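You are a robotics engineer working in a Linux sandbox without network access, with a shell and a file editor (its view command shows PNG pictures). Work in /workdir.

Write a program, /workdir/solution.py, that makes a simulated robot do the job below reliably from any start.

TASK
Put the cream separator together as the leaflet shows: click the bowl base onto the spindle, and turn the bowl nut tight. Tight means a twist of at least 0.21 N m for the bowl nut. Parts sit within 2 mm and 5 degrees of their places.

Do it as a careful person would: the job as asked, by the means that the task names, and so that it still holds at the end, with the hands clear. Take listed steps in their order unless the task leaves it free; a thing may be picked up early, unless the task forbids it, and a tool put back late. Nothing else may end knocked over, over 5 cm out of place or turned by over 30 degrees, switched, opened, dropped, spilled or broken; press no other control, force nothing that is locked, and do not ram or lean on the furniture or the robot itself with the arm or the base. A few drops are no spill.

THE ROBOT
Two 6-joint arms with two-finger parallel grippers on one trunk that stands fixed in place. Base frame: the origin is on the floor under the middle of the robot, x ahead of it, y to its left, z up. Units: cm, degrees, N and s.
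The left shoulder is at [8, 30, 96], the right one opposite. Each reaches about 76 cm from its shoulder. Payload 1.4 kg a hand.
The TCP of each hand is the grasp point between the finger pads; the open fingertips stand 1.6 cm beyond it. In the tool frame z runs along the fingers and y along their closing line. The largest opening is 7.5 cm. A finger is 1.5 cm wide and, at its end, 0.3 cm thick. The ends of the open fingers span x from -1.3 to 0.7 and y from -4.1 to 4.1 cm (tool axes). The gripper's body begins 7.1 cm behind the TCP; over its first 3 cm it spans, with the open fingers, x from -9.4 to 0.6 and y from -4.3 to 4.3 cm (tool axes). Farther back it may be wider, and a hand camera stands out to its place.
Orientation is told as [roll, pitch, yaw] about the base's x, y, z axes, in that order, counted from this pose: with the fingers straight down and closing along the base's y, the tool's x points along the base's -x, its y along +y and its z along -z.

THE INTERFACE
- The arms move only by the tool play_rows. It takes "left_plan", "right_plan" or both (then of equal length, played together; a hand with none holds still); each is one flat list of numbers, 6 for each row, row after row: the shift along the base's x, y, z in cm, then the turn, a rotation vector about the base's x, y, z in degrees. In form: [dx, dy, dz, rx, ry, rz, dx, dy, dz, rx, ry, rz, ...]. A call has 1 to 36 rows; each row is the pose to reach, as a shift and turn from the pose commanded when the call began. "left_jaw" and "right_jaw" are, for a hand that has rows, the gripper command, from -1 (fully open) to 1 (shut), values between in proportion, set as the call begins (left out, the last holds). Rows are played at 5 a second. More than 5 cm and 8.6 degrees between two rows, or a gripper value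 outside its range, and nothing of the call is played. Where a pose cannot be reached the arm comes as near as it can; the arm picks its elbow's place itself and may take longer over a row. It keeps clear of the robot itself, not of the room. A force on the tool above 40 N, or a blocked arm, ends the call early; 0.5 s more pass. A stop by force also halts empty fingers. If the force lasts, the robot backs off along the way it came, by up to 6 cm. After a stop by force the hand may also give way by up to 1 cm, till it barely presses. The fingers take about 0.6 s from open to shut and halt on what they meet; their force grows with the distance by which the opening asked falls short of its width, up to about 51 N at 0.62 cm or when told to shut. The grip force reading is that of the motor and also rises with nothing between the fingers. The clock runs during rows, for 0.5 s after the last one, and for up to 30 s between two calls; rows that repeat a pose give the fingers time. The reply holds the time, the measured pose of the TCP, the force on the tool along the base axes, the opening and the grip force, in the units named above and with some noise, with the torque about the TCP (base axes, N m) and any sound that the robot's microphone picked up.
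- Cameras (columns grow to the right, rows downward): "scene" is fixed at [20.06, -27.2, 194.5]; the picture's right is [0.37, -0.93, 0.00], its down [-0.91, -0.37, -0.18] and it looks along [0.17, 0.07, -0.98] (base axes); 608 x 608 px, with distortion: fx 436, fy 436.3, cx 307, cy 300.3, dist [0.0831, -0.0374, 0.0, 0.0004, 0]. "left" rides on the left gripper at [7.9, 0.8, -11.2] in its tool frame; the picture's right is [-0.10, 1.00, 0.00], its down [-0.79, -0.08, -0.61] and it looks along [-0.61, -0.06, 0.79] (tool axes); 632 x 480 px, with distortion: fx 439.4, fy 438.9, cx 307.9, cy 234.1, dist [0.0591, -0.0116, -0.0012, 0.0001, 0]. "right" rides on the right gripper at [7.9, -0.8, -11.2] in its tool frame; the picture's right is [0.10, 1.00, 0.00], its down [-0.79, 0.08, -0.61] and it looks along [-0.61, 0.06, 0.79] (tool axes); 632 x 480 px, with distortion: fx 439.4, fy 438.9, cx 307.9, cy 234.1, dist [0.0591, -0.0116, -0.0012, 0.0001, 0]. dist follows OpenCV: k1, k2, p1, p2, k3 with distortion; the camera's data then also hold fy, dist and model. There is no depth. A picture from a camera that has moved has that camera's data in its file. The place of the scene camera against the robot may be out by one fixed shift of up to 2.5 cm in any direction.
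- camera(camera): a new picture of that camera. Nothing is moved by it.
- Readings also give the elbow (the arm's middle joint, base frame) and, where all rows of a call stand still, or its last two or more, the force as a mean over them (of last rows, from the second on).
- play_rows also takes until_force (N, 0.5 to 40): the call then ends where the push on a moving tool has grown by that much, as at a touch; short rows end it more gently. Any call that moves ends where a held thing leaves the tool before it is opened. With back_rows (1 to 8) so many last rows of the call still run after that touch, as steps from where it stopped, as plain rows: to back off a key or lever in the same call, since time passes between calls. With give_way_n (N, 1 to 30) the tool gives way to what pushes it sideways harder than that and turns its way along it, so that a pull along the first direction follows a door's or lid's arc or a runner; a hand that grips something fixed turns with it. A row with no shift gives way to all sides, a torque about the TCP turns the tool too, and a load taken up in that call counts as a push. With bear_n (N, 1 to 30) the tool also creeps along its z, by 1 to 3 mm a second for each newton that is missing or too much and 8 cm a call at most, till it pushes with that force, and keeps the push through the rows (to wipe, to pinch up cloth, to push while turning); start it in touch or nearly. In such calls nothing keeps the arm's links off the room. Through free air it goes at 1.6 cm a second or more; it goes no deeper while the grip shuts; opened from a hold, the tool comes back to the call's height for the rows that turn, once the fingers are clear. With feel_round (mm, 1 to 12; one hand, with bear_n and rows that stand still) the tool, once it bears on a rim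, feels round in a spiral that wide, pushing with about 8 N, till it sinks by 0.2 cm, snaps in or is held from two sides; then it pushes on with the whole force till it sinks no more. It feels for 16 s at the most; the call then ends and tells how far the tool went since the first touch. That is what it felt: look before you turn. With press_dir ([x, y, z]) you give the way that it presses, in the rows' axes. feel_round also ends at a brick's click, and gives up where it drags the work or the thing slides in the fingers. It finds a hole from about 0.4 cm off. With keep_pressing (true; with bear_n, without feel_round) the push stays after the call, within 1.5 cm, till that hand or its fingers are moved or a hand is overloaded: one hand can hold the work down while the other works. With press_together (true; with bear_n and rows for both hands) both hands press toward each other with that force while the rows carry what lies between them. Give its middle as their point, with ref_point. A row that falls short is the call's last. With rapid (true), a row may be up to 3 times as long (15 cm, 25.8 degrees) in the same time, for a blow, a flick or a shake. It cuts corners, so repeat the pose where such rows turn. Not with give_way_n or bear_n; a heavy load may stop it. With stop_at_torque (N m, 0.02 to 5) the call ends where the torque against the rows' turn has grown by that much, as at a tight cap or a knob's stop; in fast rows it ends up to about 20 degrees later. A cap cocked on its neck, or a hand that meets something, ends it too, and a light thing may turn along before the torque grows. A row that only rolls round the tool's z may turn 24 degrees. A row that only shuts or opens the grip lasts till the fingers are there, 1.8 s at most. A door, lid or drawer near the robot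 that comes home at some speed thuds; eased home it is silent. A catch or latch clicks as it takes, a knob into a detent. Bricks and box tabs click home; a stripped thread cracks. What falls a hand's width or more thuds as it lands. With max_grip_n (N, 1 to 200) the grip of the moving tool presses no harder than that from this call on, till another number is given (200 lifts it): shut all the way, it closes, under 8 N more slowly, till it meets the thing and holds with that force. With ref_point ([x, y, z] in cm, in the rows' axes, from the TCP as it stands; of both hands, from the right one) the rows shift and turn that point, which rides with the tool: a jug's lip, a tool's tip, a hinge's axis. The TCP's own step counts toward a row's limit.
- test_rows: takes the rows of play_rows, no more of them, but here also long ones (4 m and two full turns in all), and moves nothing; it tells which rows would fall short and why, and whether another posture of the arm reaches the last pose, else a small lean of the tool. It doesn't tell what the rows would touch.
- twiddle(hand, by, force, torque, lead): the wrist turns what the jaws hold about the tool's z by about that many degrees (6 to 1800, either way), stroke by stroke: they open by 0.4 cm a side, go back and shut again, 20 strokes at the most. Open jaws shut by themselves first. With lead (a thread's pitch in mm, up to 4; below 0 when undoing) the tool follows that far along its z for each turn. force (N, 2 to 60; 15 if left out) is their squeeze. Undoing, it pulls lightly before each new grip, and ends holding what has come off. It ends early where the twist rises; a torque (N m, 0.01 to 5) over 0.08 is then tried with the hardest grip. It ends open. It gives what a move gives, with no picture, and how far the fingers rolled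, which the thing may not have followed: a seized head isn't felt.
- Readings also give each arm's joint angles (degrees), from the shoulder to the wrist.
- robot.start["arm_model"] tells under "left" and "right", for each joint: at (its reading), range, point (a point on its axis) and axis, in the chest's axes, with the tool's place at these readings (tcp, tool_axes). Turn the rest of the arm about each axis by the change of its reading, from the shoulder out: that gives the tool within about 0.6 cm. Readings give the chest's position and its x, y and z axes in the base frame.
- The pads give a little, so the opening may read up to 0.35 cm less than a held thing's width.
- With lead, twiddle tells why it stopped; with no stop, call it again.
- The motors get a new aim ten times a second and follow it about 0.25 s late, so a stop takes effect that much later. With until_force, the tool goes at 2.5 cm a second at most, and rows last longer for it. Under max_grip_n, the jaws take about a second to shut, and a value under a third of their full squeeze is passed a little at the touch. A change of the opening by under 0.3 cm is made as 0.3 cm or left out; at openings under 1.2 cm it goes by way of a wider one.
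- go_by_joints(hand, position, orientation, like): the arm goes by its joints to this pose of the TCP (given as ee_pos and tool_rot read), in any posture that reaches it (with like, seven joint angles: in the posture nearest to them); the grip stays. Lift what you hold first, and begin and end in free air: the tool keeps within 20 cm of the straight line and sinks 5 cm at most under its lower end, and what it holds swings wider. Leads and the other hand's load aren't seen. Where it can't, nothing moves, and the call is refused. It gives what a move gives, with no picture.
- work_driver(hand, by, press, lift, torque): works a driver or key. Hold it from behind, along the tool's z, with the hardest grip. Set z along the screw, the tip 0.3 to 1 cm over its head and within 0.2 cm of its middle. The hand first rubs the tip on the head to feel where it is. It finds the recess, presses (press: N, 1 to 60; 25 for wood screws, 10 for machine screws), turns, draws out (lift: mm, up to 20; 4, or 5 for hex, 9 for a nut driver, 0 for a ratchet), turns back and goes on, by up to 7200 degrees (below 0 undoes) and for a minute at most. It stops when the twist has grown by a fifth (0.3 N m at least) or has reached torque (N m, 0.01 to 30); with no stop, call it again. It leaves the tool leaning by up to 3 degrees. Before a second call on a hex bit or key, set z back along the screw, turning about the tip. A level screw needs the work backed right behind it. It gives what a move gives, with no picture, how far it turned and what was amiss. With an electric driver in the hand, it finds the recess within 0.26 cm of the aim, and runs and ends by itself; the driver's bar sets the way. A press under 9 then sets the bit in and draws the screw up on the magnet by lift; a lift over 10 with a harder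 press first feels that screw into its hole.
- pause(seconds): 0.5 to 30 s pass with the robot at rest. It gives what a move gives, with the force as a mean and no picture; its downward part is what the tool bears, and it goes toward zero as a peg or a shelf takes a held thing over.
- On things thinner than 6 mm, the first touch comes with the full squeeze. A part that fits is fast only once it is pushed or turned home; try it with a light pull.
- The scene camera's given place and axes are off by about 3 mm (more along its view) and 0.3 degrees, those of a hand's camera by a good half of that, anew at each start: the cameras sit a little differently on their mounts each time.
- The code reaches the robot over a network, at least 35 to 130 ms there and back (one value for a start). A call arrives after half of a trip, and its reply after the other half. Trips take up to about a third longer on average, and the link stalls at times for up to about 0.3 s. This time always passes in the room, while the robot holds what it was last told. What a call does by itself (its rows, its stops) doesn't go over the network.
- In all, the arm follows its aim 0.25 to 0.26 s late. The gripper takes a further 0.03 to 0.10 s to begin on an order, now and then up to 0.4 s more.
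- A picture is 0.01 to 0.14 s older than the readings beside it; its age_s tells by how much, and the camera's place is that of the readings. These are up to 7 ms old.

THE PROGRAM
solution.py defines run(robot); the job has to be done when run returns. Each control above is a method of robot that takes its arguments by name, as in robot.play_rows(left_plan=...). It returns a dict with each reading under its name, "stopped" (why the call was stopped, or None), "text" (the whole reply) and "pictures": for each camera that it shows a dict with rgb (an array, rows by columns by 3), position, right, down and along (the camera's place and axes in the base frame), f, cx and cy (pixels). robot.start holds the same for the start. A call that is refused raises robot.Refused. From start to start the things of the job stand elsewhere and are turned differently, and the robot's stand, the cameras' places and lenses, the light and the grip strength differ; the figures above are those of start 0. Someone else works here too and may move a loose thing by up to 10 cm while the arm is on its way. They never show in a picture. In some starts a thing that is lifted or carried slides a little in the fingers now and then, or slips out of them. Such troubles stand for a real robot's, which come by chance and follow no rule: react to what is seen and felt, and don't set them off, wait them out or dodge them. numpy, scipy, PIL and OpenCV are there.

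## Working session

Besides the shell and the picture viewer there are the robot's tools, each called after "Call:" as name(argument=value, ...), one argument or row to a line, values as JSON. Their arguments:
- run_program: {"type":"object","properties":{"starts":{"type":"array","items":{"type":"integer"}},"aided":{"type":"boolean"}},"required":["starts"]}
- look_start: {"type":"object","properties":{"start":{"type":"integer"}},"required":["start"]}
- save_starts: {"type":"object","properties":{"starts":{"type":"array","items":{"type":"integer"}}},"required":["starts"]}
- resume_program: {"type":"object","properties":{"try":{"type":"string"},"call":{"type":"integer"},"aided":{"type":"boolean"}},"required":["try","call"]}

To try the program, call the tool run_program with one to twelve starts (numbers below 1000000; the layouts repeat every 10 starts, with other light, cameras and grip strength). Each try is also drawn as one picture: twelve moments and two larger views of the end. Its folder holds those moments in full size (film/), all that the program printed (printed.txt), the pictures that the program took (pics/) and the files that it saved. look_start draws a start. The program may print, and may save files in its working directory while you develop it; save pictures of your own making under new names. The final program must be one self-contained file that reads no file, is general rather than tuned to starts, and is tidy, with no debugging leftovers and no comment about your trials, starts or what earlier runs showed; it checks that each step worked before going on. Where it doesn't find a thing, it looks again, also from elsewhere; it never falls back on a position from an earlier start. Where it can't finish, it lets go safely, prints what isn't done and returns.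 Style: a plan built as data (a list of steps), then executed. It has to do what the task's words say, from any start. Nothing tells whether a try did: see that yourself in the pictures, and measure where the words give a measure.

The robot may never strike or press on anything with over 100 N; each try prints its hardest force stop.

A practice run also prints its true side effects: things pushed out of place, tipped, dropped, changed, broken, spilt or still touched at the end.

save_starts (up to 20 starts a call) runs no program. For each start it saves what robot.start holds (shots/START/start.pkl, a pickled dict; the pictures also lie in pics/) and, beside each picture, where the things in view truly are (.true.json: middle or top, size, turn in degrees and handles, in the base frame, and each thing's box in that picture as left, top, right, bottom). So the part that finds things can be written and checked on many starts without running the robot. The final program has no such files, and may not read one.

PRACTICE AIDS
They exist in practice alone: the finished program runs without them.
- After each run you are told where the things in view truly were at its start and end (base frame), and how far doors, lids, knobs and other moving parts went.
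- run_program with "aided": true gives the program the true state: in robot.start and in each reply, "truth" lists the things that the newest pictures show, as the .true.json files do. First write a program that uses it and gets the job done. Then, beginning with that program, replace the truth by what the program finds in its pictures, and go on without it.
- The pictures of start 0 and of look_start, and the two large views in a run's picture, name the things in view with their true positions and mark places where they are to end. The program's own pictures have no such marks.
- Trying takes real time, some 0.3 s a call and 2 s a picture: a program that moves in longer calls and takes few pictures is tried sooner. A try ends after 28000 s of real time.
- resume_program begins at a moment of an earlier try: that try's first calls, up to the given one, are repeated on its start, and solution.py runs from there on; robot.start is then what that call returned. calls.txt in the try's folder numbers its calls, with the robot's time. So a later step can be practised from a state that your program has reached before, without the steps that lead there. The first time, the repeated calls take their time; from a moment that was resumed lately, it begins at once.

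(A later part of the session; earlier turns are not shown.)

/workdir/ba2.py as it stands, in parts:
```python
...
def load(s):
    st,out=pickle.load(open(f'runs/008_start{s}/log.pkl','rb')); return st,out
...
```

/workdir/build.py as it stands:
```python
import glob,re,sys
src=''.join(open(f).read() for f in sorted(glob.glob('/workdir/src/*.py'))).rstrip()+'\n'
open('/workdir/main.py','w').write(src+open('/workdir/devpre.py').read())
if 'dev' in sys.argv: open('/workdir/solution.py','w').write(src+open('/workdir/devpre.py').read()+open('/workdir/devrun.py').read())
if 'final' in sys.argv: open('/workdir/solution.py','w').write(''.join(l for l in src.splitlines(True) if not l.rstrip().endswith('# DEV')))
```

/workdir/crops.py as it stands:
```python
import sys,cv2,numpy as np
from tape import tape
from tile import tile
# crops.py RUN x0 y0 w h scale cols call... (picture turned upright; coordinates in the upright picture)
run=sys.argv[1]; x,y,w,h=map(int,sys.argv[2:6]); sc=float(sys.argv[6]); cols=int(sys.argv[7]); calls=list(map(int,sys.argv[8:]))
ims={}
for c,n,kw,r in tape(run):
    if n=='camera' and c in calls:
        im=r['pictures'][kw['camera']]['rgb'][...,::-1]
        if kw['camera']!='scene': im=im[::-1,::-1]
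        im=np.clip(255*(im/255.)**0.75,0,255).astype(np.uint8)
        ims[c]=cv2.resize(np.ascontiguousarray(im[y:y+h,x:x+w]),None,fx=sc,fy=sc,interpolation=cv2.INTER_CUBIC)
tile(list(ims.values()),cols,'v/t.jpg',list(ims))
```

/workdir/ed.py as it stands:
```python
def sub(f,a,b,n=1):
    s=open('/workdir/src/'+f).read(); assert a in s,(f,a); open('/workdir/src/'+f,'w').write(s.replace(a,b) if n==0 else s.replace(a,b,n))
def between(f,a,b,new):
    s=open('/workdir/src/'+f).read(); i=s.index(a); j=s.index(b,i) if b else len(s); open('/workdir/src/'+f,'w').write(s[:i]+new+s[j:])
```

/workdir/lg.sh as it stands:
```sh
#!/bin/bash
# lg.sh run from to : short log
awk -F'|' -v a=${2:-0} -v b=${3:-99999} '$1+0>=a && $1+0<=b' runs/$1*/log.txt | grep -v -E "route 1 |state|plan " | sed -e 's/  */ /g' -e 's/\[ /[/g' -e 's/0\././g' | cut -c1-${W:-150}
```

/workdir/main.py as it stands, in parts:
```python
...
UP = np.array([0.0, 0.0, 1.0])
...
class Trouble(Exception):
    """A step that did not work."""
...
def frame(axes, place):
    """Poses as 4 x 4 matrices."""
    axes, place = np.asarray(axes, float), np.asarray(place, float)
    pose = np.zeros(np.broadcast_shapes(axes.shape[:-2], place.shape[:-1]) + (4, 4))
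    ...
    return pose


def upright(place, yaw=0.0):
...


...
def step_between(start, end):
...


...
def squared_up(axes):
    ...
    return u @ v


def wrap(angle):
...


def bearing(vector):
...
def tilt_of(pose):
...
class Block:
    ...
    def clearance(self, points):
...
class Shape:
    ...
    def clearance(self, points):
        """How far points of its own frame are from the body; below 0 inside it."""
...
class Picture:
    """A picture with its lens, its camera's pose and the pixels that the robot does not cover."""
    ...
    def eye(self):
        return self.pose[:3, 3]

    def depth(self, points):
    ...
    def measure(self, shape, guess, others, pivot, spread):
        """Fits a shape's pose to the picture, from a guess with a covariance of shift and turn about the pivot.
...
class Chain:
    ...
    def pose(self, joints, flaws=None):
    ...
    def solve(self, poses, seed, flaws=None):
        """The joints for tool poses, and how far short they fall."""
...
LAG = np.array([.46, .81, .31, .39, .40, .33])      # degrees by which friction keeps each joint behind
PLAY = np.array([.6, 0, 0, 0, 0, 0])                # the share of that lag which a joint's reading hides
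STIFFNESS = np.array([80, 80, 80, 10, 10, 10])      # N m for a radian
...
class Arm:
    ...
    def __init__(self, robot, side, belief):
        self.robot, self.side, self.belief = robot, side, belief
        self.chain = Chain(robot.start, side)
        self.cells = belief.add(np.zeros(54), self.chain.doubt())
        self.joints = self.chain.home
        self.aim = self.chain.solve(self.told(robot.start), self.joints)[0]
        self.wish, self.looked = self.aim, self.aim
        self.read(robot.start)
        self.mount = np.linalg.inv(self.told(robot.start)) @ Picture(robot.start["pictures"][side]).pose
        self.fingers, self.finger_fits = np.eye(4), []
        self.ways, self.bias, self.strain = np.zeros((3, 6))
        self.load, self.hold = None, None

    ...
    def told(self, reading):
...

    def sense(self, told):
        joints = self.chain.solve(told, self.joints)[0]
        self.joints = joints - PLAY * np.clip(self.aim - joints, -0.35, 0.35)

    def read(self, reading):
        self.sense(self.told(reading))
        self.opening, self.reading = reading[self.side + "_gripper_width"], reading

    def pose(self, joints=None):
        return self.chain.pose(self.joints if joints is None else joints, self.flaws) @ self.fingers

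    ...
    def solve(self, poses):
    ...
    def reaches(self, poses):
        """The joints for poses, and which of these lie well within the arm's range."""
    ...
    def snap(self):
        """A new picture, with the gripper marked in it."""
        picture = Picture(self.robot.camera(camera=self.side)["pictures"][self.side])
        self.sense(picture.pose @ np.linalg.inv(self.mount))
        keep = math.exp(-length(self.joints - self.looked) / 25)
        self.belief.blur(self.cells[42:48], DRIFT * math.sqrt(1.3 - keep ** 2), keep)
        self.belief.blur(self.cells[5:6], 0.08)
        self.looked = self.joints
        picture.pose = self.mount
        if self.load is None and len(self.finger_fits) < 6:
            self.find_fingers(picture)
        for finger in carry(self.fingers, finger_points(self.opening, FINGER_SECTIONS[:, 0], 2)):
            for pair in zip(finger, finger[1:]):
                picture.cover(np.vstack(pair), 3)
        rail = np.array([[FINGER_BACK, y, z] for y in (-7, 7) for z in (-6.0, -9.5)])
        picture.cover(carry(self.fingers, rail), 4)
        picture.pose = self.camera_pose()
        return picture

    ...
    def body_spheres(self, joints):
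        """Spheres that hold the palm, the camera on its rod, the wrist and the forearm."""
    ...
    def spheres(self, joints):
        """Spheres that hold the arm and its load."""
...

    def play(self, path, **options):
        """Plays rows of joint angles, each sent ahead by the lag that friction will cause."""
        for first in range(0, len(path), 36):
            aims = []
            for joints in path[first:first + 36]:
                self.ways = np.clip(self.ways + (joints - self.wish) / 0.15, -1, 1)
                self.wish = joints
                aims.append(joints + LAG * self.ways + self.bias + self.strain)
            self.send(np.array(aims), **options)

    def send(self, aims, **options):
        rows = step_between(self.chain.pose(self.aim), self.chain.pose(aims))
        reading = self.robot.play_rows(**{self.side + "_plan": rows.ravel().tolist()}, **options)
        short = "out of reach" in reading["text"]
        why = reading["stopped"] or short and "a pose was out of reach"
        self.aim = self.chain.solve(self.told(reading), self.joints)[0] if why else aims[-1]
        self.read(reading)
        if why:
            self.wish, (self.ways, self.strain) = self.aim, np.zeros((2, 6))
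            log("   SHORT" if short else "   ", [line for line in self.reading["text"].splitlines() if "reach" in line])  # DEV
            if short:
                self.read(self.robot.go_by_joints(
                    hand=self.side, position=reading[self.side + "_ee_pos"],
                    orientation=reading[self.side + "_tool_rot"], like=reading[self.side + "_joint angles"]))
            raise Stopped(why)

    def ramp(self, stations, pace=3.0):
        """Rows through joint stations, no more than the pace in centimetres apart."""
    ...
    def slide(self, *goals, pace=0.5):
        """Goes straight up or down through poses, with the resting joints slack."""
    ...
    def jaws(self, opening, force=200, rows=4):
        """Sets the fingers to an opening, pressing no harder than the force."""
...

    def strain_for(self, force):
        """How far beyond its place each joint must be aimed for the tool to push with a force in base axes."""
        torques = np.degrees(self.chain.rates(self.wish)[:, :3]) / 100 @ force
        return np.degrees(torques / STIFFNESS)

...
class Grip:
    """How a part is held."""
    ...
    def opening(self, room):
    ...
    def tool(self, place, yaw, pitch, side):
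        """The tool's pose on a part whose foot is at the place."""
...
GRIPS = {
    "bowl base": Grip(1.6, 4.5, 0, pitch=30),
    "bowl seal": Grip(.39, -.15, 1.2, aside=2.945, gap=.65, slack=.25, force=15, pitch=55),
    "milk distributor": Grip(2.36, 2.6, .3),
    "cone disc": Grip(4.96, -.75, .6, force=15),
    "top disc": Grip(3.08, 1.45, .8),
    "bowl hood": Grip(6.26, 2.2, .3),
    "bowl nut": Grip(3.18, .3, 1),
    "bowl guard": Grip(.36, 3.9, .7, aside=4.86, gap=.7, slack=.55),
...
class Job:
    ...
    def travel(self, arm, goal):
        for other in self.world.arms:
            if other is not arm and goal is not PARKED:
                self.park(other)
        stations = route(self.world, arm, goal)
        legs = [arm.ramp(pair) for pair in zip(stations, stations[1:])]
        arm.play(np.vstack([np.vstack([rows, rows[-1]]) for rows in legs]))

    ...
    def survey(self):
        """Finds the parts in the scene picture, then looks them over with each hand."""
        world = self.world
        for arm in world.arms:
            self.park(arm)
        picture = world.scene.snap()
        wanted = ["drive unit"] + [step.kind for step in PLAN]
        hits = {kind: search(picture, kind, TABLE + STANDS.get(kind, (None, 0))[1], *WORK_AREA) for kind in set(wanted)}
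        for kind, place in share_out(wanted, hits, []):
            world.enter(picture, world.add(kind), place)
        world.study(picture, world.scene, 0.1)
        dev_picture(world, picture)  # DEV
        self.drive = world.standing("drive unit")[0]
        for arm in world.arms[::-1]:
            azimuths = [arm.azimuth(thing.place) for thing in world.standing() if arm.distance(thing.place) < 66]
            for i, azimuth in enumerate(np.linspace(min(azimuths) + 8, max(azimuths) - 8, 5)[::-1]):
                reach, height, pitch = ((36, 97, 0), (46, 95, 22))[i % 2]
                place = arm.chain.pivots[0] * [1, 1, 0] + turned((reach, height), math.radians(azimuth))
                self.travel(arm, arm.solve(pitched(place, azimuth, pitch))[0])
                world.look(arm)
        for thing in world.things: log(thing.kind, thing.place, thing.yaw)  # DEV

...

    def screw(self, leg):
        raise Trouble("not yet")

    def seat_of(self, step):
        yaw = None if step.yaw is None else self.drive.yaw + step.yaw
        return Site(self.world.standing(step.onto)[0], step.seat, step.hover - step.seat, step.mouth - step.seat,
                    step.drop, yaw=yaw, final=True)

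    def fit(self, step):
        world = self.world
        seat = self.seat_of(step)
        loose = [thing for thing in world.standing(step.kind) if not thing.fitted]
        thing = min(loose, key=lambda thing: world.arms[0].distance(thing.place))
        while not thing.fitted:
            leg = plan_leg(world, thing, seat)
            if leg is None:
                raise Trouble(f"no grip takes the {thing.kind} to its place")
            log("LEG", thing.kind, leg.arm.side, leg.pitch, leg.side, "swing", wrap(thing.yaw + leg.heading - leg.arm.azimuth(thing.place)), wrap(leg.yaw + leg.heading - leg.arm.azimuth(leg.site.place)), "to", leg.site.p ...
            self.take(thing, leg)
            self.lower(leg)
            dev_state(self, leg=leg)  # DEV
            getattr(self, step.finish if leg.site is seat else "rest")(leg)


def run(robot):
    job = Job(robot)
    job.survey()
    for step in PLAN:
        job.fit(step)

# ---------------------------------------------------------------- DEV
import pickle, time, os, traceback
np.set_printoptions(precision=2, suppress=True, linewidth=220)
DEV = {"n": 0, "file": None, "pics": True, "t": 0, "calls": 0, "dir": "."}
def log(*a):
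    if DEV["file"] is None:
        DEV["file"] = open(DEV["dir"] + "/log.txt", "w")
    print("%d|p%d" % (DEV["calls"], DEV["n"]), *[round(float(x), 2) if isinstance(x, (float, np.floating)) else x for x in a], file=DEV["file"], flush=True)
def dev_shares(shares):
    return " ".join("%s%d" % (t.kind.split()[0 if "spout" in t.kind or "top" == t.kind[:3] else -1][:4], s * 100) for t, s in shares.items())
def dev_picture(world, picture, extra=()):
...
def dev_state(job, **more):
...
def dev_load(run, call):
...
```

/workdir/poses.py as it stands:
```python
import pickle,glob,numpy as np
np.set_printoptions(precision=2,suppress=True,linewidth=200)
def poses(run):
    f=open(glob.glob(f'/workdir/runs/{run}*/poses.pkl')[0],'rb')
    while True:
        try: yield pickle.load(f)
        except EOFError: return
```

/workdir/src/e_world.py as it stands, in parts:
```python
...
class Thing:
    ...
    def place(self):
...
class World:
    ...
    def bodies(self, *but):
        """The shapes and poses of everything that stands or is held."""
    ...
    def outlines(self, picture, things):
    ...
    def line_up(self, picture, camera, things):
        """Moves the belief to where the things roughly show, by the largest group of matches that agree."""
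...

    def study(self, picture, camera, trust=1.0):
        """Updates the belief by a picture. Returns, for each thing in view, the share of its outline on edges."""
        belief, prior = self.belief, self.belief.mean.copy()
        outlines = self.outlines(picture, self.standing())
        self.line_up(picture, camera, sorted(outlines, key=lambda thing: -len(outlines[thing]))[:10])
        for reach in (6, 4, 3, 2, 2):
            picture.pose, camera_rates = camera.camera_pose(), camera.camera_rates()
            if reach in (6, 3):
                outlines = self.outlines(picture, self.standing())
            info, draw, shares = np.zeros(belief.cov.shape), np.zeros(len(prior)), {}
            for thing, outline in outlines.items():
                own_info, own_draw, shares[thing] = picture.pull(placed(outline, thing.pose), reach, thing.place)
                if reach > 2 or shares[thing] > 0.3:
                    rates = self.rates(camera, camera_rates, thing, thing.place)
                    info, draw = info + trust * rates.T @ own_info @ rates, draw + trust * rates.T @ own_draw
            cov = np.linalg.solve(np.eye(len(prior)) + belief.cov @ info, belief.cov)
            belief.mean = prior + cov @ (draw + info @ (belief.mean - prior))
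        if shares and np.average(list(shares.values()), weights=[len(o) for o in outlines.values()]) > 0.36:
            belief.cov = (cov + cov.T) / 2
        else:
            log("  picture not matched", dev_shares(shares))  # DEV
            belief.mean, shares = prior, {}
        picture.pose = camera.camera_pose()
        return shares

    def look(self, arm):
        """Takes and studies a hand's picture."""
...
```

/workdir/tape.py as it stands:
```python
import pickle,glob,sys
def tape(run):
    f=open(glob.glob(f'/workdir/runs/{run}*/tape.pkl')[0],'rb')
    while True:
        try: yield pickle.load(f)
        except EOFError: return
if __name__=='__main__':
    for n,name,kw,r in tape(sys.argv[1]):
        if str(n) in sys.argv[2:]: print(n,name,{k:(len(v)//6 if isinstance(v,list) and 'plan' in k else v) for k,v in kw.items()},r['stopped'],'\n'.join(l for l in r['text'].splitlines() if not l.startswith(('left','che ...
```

View /workdir/v/t.jpg

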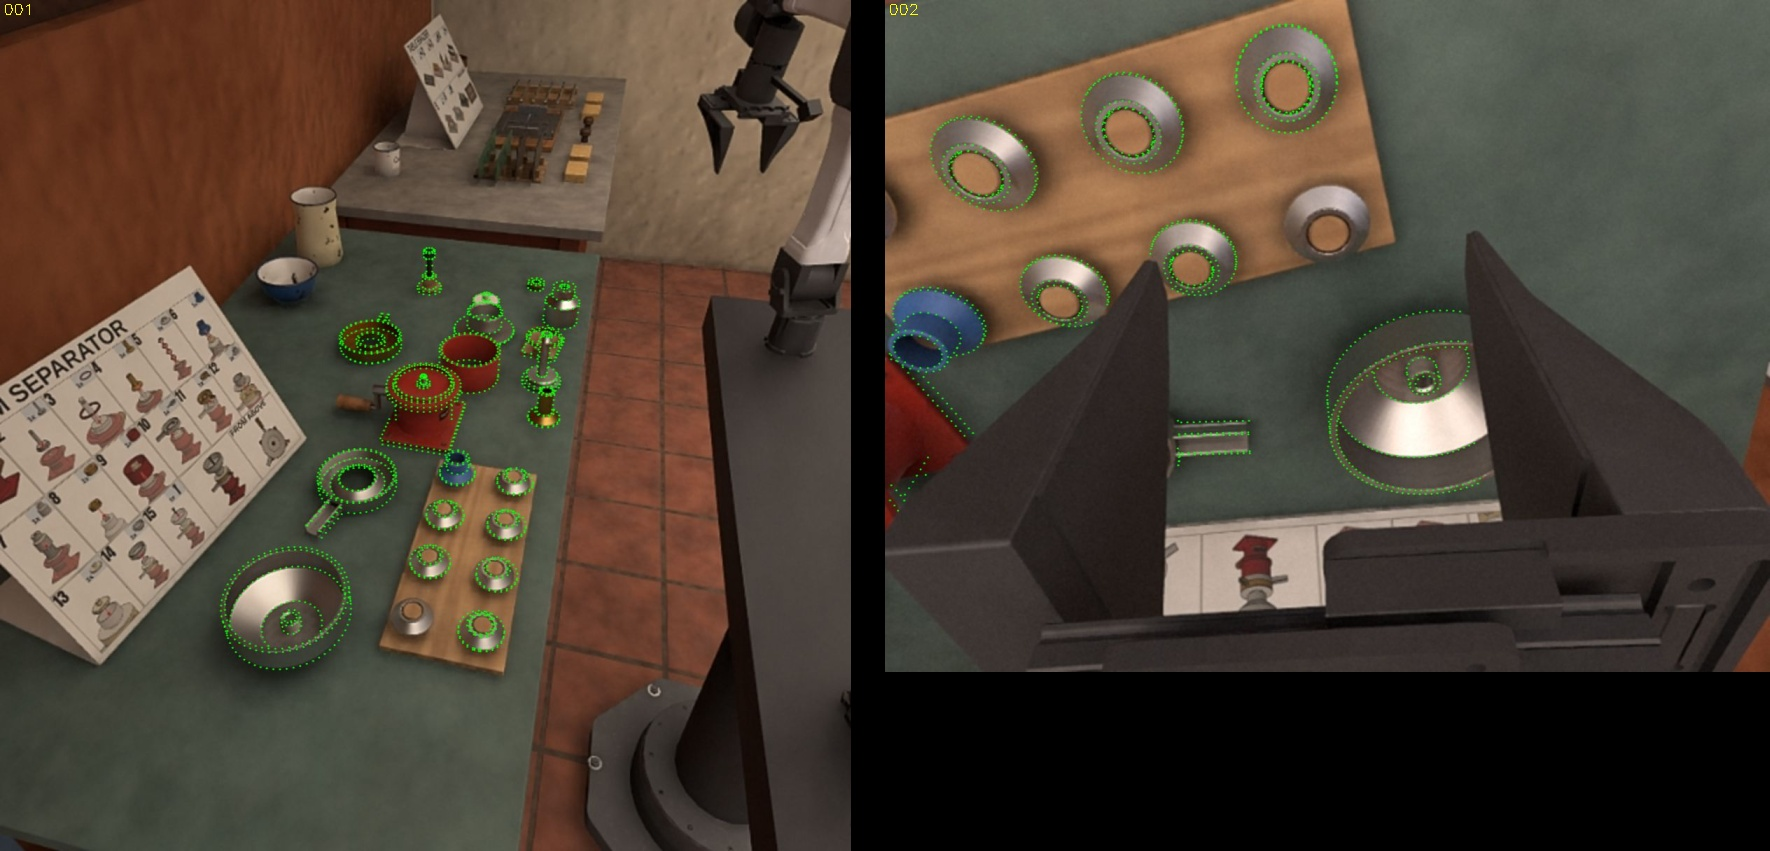

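```bash
cd /workdir && python3 - <<'E'
from main import *
from tape import tape
s=dev_load('021_start41',270); job=s['job']
last=None
for c,n,kw,r in tape('021_start41'):
    if n=='play_rows': last=r
    if n=='camera' and kw['camera']!='scene' and (c>265 or c<30):
        arm=[a for a in job.world.arms if a.side==kw['camera']][0]
        P=Picture(r['pictures'][arm.side]).pose@np.linalg.inv(arm.mount)
        print(c,arm.side,step_between(arm.told(last),P), list(r.keys())[:4] if c==303 else '', r['pictures'][arm.side].get('age_s'))
print(job.drive.yaw)
for st in (42,44): print(dev_load('021_start%d'%st,24)['job'].drive.yaw)
E
```

```text
5 left [-0.03 -0.1  -0.    0.    0.05 -0.01]  0.088
7 left [-0.09 -0.1   0.03 -0.09  0.05  0.04]  0.082
9 left [-0.09 -0.11  0.    0.03  0.08 -0.02]  0.09
11 left [-0.14 -0.12  0.06 -0.06  0.08 -0.01]  0.087
13 left [-0.13 -0.12 -0.01 -0.05  0.09 -0.03]  0.098
16 right [ 0.08 -0.05 -0.    0.    0.03  0.01]  0.104
18 right [ 0.08 -0.   -0.   -0.04 -0.01 -0.07]  0.1
20 right [ 0.07 -0.    0.05 -0.02 -0.   -0.08]  0.087
22 right [ 0.02 -0.04  0.02 -0.11  0.01 -0.19]  0.111
24 right [-0.05  0.03  0.04 -0.03  0.02 -0.07]  0.115
28 right [ 0.01  0.01  0.   -0.04  0.03 -0.01]  0.102
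267 right [ 0.04  0.01 -0.01 -0.04  0.03  0.01]  0.101
270 right [ 0.06  0.    0.05 -0.04 -0.02 -0.04]  0.099
275 left [-0.04 -0.03  0.07 -0.11  0.08 -0.06]  0.092
279 left [-0.03 -0.04  0.05 -0.06  0.02  0.03]  0.112
284 left [-0.06 -0.06  0.08 -0.09 -0.01 -0.07]  0.101
287 left [-0.13 -0.08  0.06  0.02  0.08  0.  ]  0.097
292 left [-0.17 -0.1   0.07 -0.01  0.04 -0.01]  0.097
298 left [-0.15 -0.06  0.07 -0.05  0.03 -0.03]  0.082
300 left [-0.16 -0.07  0.05 -0.04  0.03  0.02]  0.082
303 left [-0.17 -0.1   0.08 -0.1   0.05 -0.07] ['stopped', 'text', 'taken', 'pictures'] 0.093
-0.23911558585556597
1.150874288719887
-0.27267898965046966
```

```bash
cd /workdir && python3 - <<'E'
from main import *
from tape import tape
import pickle,json,glob
for st in (41,42,44):
    s=dev_load('021_start%d'%st,24); job=s['job']
    T=list(itertools.islice(tape('021_start%d'%st),0,130))
    right,left=job.world.arms
    j=json.load(open(glob.glob('runs/021_start%d/pics/000_left.json'%st)[0]))
    cam=frame(squared_up([j['right'],j['down'],j['along']]),j['position'])
    print(st,'start left vs call 1',step_between(cam@np.linalg.inv(left.mount),left.told(T[0][3])), T[0][3]['left_ee_pos'], j['position'], j['right'])
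    print('   mounts',right.mount[:3,3],left.mount[:3,3])
    for a,b,c in zip(T,T[1:],T[2:]):
        if b[1]=='camera' and c[1]=='play_rows' and b[2]['camera']+'_jaw' in c[2] and a[1]=='play_rows':
            arm=right if b[2]['camera']=='right' else left
            P=Picture(b[3]['pictures'][arm.side]).pose@np.linalg.inv(arm.mount)
            print('  ',b[0],step_between(arm.told(a[3]),P),step_between(arm.told(a[3]),arm.told(c[3])))
E
```

```text
41 start left vs call 1 [ 0.    0.01  0.    0.1  -0.   -0.  ] [29.74, 14.85, 99.74] [21.82, 15.59, 111.03] [0.104, 0.9945, 0.0119]
   mounts [  7.85  -0.7  -11.25] [  8.04   0.85 -11.2 ]
   24 [-0.05  0.03  0.04 -0.03  0.02 -0.07] [-0.1  -0.03  0.1  -0.09  0.05 -0.  ]
   54 [ 0.07  0.01  0.01 -0.06 -0.   -0.03] [ 0.02  0.07  0.04 -0.08 -0.02  0.04]
   95 [ 0.07 -0.01 -0.02 -0.03 -0.03 -0.06] [ 0.02 -0.02  0.04  0.03 -0.1  -0.1 ]
   114 [ 0.07  0.   -0.01 -0.07  0.02 -0.08] [ 0.05 -0.02  0.01  0.03 -0.1  -0.  ]
   117 [ 0.05  0.01 -0.01 -0.   -0.03 -0.04] [ 0.01  0.07  0.06 -0.05 -0.12  0.04]
42 start left vs call 1 [-0.    0.01  0.   -0.    0.   -0.  ] [24.66, 11.62, 103.02] [16.77, 12.52, 114.26] [0.0971, 0.9952, -0.0033]
   mounts [  7.8   -0.76 -11.26] [  7.95   0.86 -11.2 ]
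   24 [-0.05  0.05 -0.03  0.07  0.1  -0.06] [-0.05 -0.05  0.02 -0.    0.   -0.1 ]
   54 [ 0.01 -0.   -0.02  0.12  0.04 -0.04] [0.01 0.02 0.02 0.   0.   0.  ]
   78 [ 0.06  0.   -0.05  0.2   0.04  0.05] [-0.03  0.29  0.05  0.48 -0.05  0.57]
   101 [ 0.06 -0.02 -0.08  0.18  0.02  0.08] [ 0.04 -0.03  0.07 -0.14 -0.16  0.27]
   120 [ 0.04 -0.01 -0.06  0.14  0.06  0.01] [ 0.05  0.   -0.05  0.08 -0.18  0.  ]
   123 [ 0.06 -0.01 -0.05  0.12 -0.03 -0.05] [ 0.04 -0.04  0.08  0.04 -0.09 -0.  ]
44 start left vs call 1 [0.01 0.01 0.   0.   0.   0.  ] [30.83, 12.49, 99.8] [23.05, 13.49, 110.99] [0.1024, 0.9947, -0.0077]
   mounts [  7.87  -0.88 -11.3 ] [  7.77   0.89 -11.2 ]
   24 [ 0.04  0.01  0.   -0.02 -0.05  0.04] [ 0.01 -0.03  0.03 -0.05 -0.09 -0.  ]
   51 [-0.01 -0.02 -0.01  0.01 -0.11 -0.08] [0.   0.04 0.02 0.   0.   0.  ]
   83 [ 0.05  0.01  0.    0.03 -0.11 -0.05] [-0.1   0.24 -0.06 -0.05 -0.01  0.42]
   99 [ 0.01 -0.   -0.    0.08 -0.07 -0.01] [ 0.01  0.03  0.05  0.03 -0.1  -0.  ]
   116 [ 0.02 -0.02  0.01  0.07 -0.04 -0.01] [ 0.   -0.03  0.    0.04  0.12  0.06]
   119 [ 0.03  0.02  0.02  0.04 -0.08 -0.06] [ 0.05  0.    0.19  0.03 -0.1   0.  ]
```

```bash
cd /workdir
python3 - <<'E'
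from ed import *
sub('d_arm.py','''        self.sense(picture.pose @ np.linalg.inv(self.mount))
''','')
between('d_arm.py','    def sense(self, told):','    def pose(self, joints=None):','''    def read(self, reading):
        joints = self.chain.solve(self.told(reading), self.joints)[0]
        self.joints = joints - PLAY * np.clip(self.aim - joints, -0.35, 0.35)
        self.opening, self.reading = reading[self.side + "_gripper_width"], reading

''')
sub('d_arm.py','self.ways, self.bias, self.strain = np.zeros((3, 6))','self.ways, self.bias = np.zeros((2, 6))')
between('d_arm.py','    def play(self, path, **options):','    def send(','''    def play(self, path, strains=0, **options):
        """Plays rows of joint angles, each sent ahead by the lag that friction will cause."""
        aims = []
        for joints in path:
            self.ways = np.clip(self.ways + (joints - self.wish) / 0.15, -1, 1)
            self.wish = joints
            aims.append(joints + LAG * self.ways + self.bias)
        aims = np.array(aims) + strains
        for first in range(0, len(aims), 36):
            self.send(aims[first:first + 36], **options)

''')
sub('d_arm.py','self.wish, (self.ways, self.strain) = self.aim, np.zeros((2, 6))','self.wish, self.ways = self.aim, np.zeros(6)')
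between('d_arm.py','    def strain_for(self, force):',None,'''    def strain(self, joints, push, twist=0):
        """How far beyond its place each joint must be aimed for the tool to push down and twist clockwise."""
        rates = self.chain.rates(joints)
        return -np.degrees((np.degrees(rates[..., 2]) / 100 * push + rates[..., 5] * twist) / STIFFNESS)

    def press(self, force):
        """Pushes straight down on what the tool touches, up to a force, and eases off again."""
        peak = self.aim + self.strain(self.wish, force)
        self.send(np.vstack([self.ramp([self.aim, peak], 1.8), peak, self.ramp([peak, self.aim], 3.6), self.aim]))

    def sweep(self, poses, push=0, **options):
        """Goes through poses that lie close together, pushing down on the way."""
        path = self.solve(poses)[0]
        path = np.vstack([self.ramp([self.wish, path[0]], 1.5), path, path[-1], path[-1]])
        pushes = np.full((len(path), 1), float(push))
        pushes[[0, -1]] *= [[0.5], [0]]
        self.play(path, self.strain(path, pushes), **options)

''')
sub('e_world.py','''    def study(self, picture, camera, trust=1.0):''','''    def study(self, picture, camera, trust=1.0, rough=True):''')
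sub('e_world.py','''        self.line_up(picture, camera, sorted(outlines, key=lambda thing: -len(outlines[thing]))[:10])
''','''        if rough:
            self.line_up(picture, camera, sorted(outlines, key=lambda thing: -len(outlines[thing]))[:10])
''')
sub('g_job.py','world.study(picture, world.scene, 0.1)','world.study(picture, world.scene, 0.1, rough=False)')
sub('g_job.py','''        arm.play(np.vstack([np.vstack([rows, rows[-1]]) for rows in legs]))''','''        arm.play(np.vstack([np.vstack([rows, rows[-1]]) for rows in legs] + [goal]))''')
sub('f_plan.py','Grip(3.18, .3, 1)','Grip(3.18, .42, 1, slack=.7)')
sub('f_plan.py','gap=.65, slack=.25, force=15','gap=.65, slack=.3, force=15')
between('g_job.py','    def screw(self, leg):','    def seat_of(','''    def screw(self, leg):
        arm, site, nut = leg.arm, leg.site, leg.arm.load
        grip, azimuth = GRIPS[nut.kind], arm.azimuth(leg.site.place)
        swings = np.arange(-60, 61, 5.0)

        def tools(swings, heights):
            return np.array([grip.tool(site.place + h * UP, azimuth + s, leg.pitch, 0) for s, h in np.broadcast(swings, heights)])

        joints, reached = arm.reaches(tools(swings, 1.3))
        log("swings", swings[reached], clearance(arm.spheres(joints)[:, :-64], self.world.bodies(nut)))
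        swings = swings[reached]
        hold = arm.hold
        now = wrap(bearing(arm.pose()[:, 2]) - azimuth)
        yaw = bearing((arm.pose() @ hold)[:, 0]) - now

        def held(swings, heights):
            return np.array([upright(site.place + h * UP, yaw + s) @ np.linalg.inv(hold) for s, h in np.broadcast(swings, heights)])

        def report(tag):
            picture = self.world.look(arm)[0]
            pose, share = picture.measure(nut.shape, arm.pose() @ hold, self.world.bodies(nut), (arm.pose() @ hold)[:3, 3], np.diag(np.square([.2, .2, .3, 3, 3, 1])))
            log(tag, "swing", wrap(bearing(arm.pose()[:, 2]) - azimuth), "held", (arm.pose() @ hold)[:3, 3] - site.place, "seen", share, pose[:3, 3] - site.place, tilt_of(pose),
                arm.reading[arm.side + "_ft_force"], arm.reading[arm.side + "_torque"], "lag", arm.aim - arm.joints, arm.opening)
            return pose[2, 3] - site.place[2]

        arm.slide(held(now, 1.0)[0])
        height = report("down")
        arm.sweep(held(np.arange(now, swings[-1], 5), height), 3)
        height = report("back")
        for stroke in range(DEV.get("strokes", 14)):
            dev_state(self, leg=leg, hold=hold, height=height)
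            try:
                arm.sweep(held(swings[::-1], height), 3, stop_at_torque=0.2)
            except Stopped:
                report("stop")
                break
            height = report("stroke")
            arm.jaws(grip.opening(grip.slack))
            arm.sweep(held(swings, height))
            arm.jaws(0, 25, 6)
        raise Trouble("not yet")

''')
E
cat > cfg.py <<'E'
LAST=13
RESUME=("021_start41",270)
E
python3 build.py dev; python3 - <<'E'
from main import *
s=dev_load('021_start42',452); job=s['job']; leg=s['leg']; arm=leg.arm; site=leg.site; grip=GRIPS['bowl nut']
az=arm.azimuth(site.place); sw=np.arange(-90,91,10.)
for pitch in (25,30,35,40,45,50):
    T=np.array([grip.tool(site.place+1.3*UP,az+x,pitch,0) for x in sw])
    j,ok=arm.reaches(T); print(pitch,sw[ok].min() if ok.any() else None,sw[ok].max() if ok.any() else None, clearance(arm.body_spheres(j),job.world.bodies(arm.load))[ok].min() if ok.any() else None)
    if pitch==40: print(j[ok][[0,-1]]); print(arm.strain(j[9],3),arm.strain(j[9],0,.3))
E
```

```text
25 -20.0 20.0 24.546789645194984
30 -40.0 40.0 23.479453332178373
35 -50.0 50.0 22.354356696665782
40 -60.0 60.0 21.180062403405394
[[ 26.32  61.09  24.83  75.06 127.31  59.98]
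 [ 10.9   62.62  22.03  76.7   54.32 -63.74]]Traceback (most recent call last):
  File "<stdin>", line 7, in <module>
TypeError: 'numpy.ndarray' object is not callable
```

```bash
cd /workdir && python3 - <<'E'
from ed import *
sub('g_job.py','swings = np.arange(-60, 61, 5.0)','swings = np.arange(-50, 51, 5.0)')
s=open('devpre.py').read()
s=s.replace('''    return s
class DevRobot''','''    for a in s["job"].world.arms: a.__dict__.pop("strain", None)
    return s
class DevRobot''')
open('devpre.py','w').write(s)
E
python3 build.py dev; python3 - <<'E'
from main import *
s=dev_load('021_start42',452); job=s['job']; leg=s['leg']; arm=leg.arm; site=leg.site; grip=GRIPS['bowl nut']
print(arm.strain(arm.wish,3),arm.strain(arm.wish,0,.3), arm.strain(np.array([arm.wish]*2),np.array([[3.],[1]])))
print(step_between(arm.pose(arm.wish),arm.pose(arm.wish+arm.strain(arm.wish,0,.3))))
E
```

```text
[-0.    1.14  0.82  2.24 -0.    0.02] [-0.21 -0.   -0.   -0.    1.16  1.27] [[-0.    1.14  0.82  2.24 -0.    0.02]
 [-0.    0.38  0.27  0.75 -0.    0.01]]
[ 0.14 -0.42 -0.   -0.04  0.01 -1.93]
```

Call:
resume_program(
  try="021_start41",
  call=270,
)

```text
start 41: the program ran to its end; ended at 1159 s after 201 calls; force stops 0; side effects: sep nut is still touched; picture: runs/022_start41/film.png
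truly, at the start (base frame, cm): bowl seal middle [42.1, -37.8, 76.2], turned -77.0 degrees; milk distributor middle [40.1, -20.8, 76.7], turned -85.0 degrees; cone disc middle [43.0, 26.0, 76.7], turned -90.0 degrees; cone disc middle [43.0, 17.8, 76.7], turned -90.0 degrees; cone disc middle [43.1, 9.6, 76.7], turned -90.0 degrees; cone disc middle [43.2, 1.4, 76.7], turned -90.0 degrees; cone disc middle [51.2, 26.1, 76.7], turned -90.0 degrees; cone disc middle [51.2, 17.9, 76.7], turned -90.0 degrees; cone disc middle [51.3, 9.7, 76.7], turned -90.0 degrees; top disc middle [51.4, 1.5, 77.6], turned -90.0 degrees; bowl hood middle [40.1, -48.2, 77.6], turned -91.0 degrees; bowl guard middle [54.6, -28.4, 76.7], turned -85.0 degrees; skim spout middle [66.7, 3.8, 75.2], turned 60.0 degrees; cream spout middle [74.5, -29.0, 75.2], turned -62.0 degrees; float chamber middle [54.6, -41.7, 76.2], turned -90.0 degrees; milk float middle [60.0, -54.9, 75.0], turned -101.0 degrees
truly, at the end (base frame, cm): bowl seal middle [58.4, -13.0, 83.2], turned -21.0 degrees; milk distributor middle [58.5, -13.0, 86.6], turned -86.0 degrees; cone disc middle [58.5, -13.0, 87.0], turned -127.0 degrees; cone disc middle [58.5, -13.0, 86.1], turned -119.0 degrees; cone disc middle [58.5, -13.0, 85.4], turned -116.0 degrees; cone disc middle [58.5, -13.0, 85.0], turned -112.0 degrees; cone disc middle [58.5, -13.0, 87.4], turned -147.0 degrees; cone disc middle [58.5, -13.0, 86.5], turned -88.0 degrees; cone disc middle [58.5, -13.0, 85.7], turned -87.0 degrees; top disc middle [58.5, -13.0, 88.7], turned -99.0 degrees; bowl hood middle [58.5, -13.0, 87.1], turned -40.0 degrees; bowl guard middle [54.6, -28.4, 76.7], turned -85.0 degrees; skim spout middle [66.7, 3.8, 75.2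], turned 60.0 degrees; cream spout middle [74.5, -29.0, 75.2], turned -62.0 degrees; float chamber middle [54.6, -41.7, 76.2], turned -90.0 degrees; milk float middle [60.0, -54.9, 75.0], turned -101.0 degrees
g.site is seat else "rest")(leg)
    ~~~~~~~~~~~~~~~~~~~~~~~~~~~~~~~~~~~~~~~~~~~~~~~~~~~~~~~~~~^^^^^
  File "solution.py", line 1683, in screw
    raise Trouble("not yet")
<run_path>.Trouble: not yet

real 1409 calls 471 pics 129
```

```bash
cd /workdir; W=260 ./lg.sh 022 | grep -E "LEG|lowered|p[0-9]+ left |STOP|SHORT|Trouble|Error|HEARD|swing"
```

```text
270|p77 LEG cone disc left 40 0 swing 4.84 -2.41 to [43.07 1.46 76.1 ]
292|p83 lowered [.2 -.02 -.06] 1.64
295|p84 left .92 [-.02 -.02 -.03] .92 [-.02 -.03 -.04 .12 .15 -. ]
295|p84 LEG cone disc right 40 0 swing -.2 2.42 to [58.18 -13.46 86.86]
316|p90 lowered [.29 .03 .63] 2.3
319|p91 left .68 [.01 .03 -.01] .93 [. .03 -.01 -.2 1.39 -. ]
319|p91 LEG top disc right 40 0 swing -3.79 2.41 to [58.2 -13.45 87.28]
341|p97 lowered [-.04 .04 -.09] .19
344|p98 left .65 [-.03 .05 .02] .7 [-.05 .05 .04 .04 -.48 -. ]
344|p98 LEG bowl hood right 40 0 swing -1.08 2.41 to [58.2 -13.45 83.37]
370|p106 lowered [.05 -.02 .09] .2
373|p107 left .87 [.04 -. .12] .88 [.03 -.01 .13 . -.02 . ]
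373|p107 LEG bowl nut right 40 0 swing -4.26 2.4 to [58.2 -13.44 9.57]
397|p113 lowered [.03 .07 1.68] .17
397|p113 swings [-5. -45. -4. -35. -3. -25. -2. -15. -1. -5. . 5. 1. 15. 2. 25. 3. 35. 4. 45. 5.] [.89 .89 .89 .89 .89 .89 .89 .89 .89 .89 .89 .89 .89 .89 .89 .89 .89 .89 .89 .89 .89]
399|p114 down swing 2.16 held [.06 .07 1.33] seen .97 [.05 .07 1.33] .27 [.0, -.5, 3.0] [-.02, .1, .03] lag [-.21 .39 1.11 -1.71 -.1 .19] 3.01
401|p115 back swing 45.6 held [-.14 -.27 1.02] seen .85 [-.11 -.24 1.12] .63 [-6.0, .7, -2.7] [-.15, -.25, -.58] lag [-.55 .51 -.74 .16 -1.52 -3.16] 3.08
403|p116 stroke swing -49.74 held [-.25 .16 .93] seen .94 [-.22 .11 1.06] .63 [-5.0, -2.3, -3.2] [.31, -.03, .01] lag [.42 .62 -.79 -.44 1.23 -.11] 3.08
408|p117 stroke swing -5.27 held [.07 -.03 1.02] seen .92 [-.01 .01 .95] .26 [-3.8, -2.2, -.3] [.17, -.15, .04] lag [.34 .36 -.35 .04 .29 .2 ] 3.07
413|p118 stroke swing -5.57 held [.1 -.07 .97] seen .95 [.04 -.05 .89] .22 [-3.7, -2.3, .1] [.09, -.07, .03] lag [.24 .17 .06 -.23 -. .29] 3.04
418|p119 stroke swing -5.49 held [.1 -.07 .89] seen .98 [.02 -.04 .85] .26 [-3.5, -3.6, .2] [.1, -.09, .06] lag [.41 .09 .22 -.4 .2 .41] 3.11
423|p120 stroke swing -5.48 held [.04 -.03 .89] seen .91 [-.01 .01 .82] .17 [-4.8, -2.2, -1.3] [.12, -.15, .05] lag [.3 .19 .16 -.47 .24 .16] 3.09
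428|p121 stroke swing -49.96 held [.09 -.08 .86] seen .91 [.01 -.05 .8 ] .07 [1.1, -.5, -.1] [.01, .03, .04] lag [.58 .76 -.87 .52 .44 .43] 3.02
433|p122 stroke swing -49.99 held [-.05 .03 .78] seen .95 [-.1 .04 .75] .34 [-4.1, -3.1, .7] [.11, -.1, .04] lag [.22 .53 -.55 .02 .62 .59] 3.11
438|p123 stroke swing -49.92 held [.03 -.03 .87] seen .93 [-.03 .01 .72] .22 [-2.1, -2.3, .5] [-.06, .01, .06] lag [.41 .8 -.82 .32 .39 .41] 3.09
443|p124 stroke swing -5.09 held [.04 -.03 .8 ] seen .93 [-.03 -.01 .67] .35 [-4.0, -3.1, .1] [.09, -.09, .04] lag [.38 .53 -.42 -.01 .38 .48] 3.04
448|p125 stroke swing -49.99 held [.02 -. .71] seen .88 [-.04 .02 .63] .14 [-2.7, -2.0, -.6] [.0, -.05, .09] lag [.25 .76 -.91 .4 .31 .4 ] 3.1
453|p126 stroke swing -5.42 held [.05 -.03 .71] seen .88 [-.02 .01 .59] .29 [-4.1, -3.2, -.6] [.14, -.14, .0] lag [.41 .15 .36 -.65 .37 .32] 3.11
458|p127 stroke swing -49.76 held [. -.01 .64] seen .92 [-.04 .01 .55] .25 [-4.2, -2.4, .3] [.09, -.02, .03] lag [.41 .76 -.86 .38 .65 .73] 3.04
463|p128 stroke swing -5.14 held [.06 -.04 .53] seen .88 [-.01 .01 .52] .14 [-.4, -2.0, .8] [.05, .0, .06] lag [.42 .33 -.14 -.14 .58 .37] 3.09
468|p129 stroke swing -49.85 held [.04 -.01 .56] seen .93 [-.03 .03 .47] .11 [-1.5, -2.0, .5] [.01, -.05, .05] lag [.32 .85 -1.13 .66 .29 .45] 3.11
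 raise Trouble("not yet")
<run_path>.Trouble: not yet
```

```bash
cd /workdir
ls runs/022*/state; cat t_plan.py; tail -5 runs/022*/calls.txt | cut -c1-100; cp -r src src_bak1
```

```text
0270.pkl
0292.pkl
0316.pkl
0319.pkl
0341.pkl
0344.pkl
0370.pkl
0373.pkl
0397.pkl
0401.pkl
0406.pkl
0411.pkl
0416.pkl
0421.pkl
0426.pkl
0431.pkl
0436.pkl
0441.pkl
0446.pkl
0451.pkl
0456.pkl
0461.pkl
0466.pkl
import pickle,time,sys
from main import *
DEV['dir']='/workdir/v'; GT=pickle.load(open('gt.pkl','rb'))
for s in(25,29): GT[s][0]=('drive unit',np.array([57.5,-12,74]))
for s in map(int,sys.argv[1:]):
    st,out=pickle.load(open(f'runs/010_start{s}/log.pkl','rb'))
    class R: start=st
    job=Job(R()); w=job.world; p=Picture(out[0][2]['pictures']['scene'])
    try: G=pickle.load(open(f'v/found{s}.pkl','rb'))
    except Exception:
        wanted=["drive unit"]+[x.kind for x in PLAN]
        G=share_out(wanted,{k:search(p,k,TABLE+STANDS.get(k,(0,0))[1],*WORK_AREA) for k in set(wanted)},[]); pickle.dump(G,open(f'v/found{s}.pkl','wb'))
    tr={x['name']:np.array(x['centre']) for x in out[0][2]['truth']}
    off=np.median([tr[k][:2]-pl[:2] for k,pl in G if k in tr and k not in('cone disc','skim spout','cream spout','drive unit')],0)
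    for k,pl in G: w.enter(p,w.add(k),pl)
    for t in w.things: w.belief.mean[t.cells[:2]]+=off; t.start[:2]+=off
    job.drive=w.standing('drive unit')[0]; txt=''; t0=time.time()
    for step in PLAN:
        seat=job.seat_of(step)
        th=min([t for t in w.standing(step.kind) if not t.fitted],key=lambda t:w.arms[0].distance(t.place)); txt+=' | '+step.kind.split()[0 if 'spout' in step.kind else 1][:5]
        for n in range(4):
            leg=plan_leg(w,th,seat)
            if leg is None: txt+=' NONE(r%.0f)'%w.arms[0].distance(th.place); th.put(seat.place,seat.yaw or 0,[.1]*4); th.stand=None; break
            txt+=' %s%d/%.0f'%(leg.arm.side[0],leg.pitch,leg.cost)
            th.put(leg.site.place,leg.yaw,[.1]*4); th.stand=leg.site.anchor if leg.site.anchor.kind=='peg' else None
            if leg.site is seat: break
        th.fitted=True
    print(s,round(time.time()-t0),txt,flush=True)
467 1148.2 s play_rows
468 1148.3 s camera
469 1150.6 s play_rows
470 1156.0 s play_rows
471 1158.6 s play_rows
```

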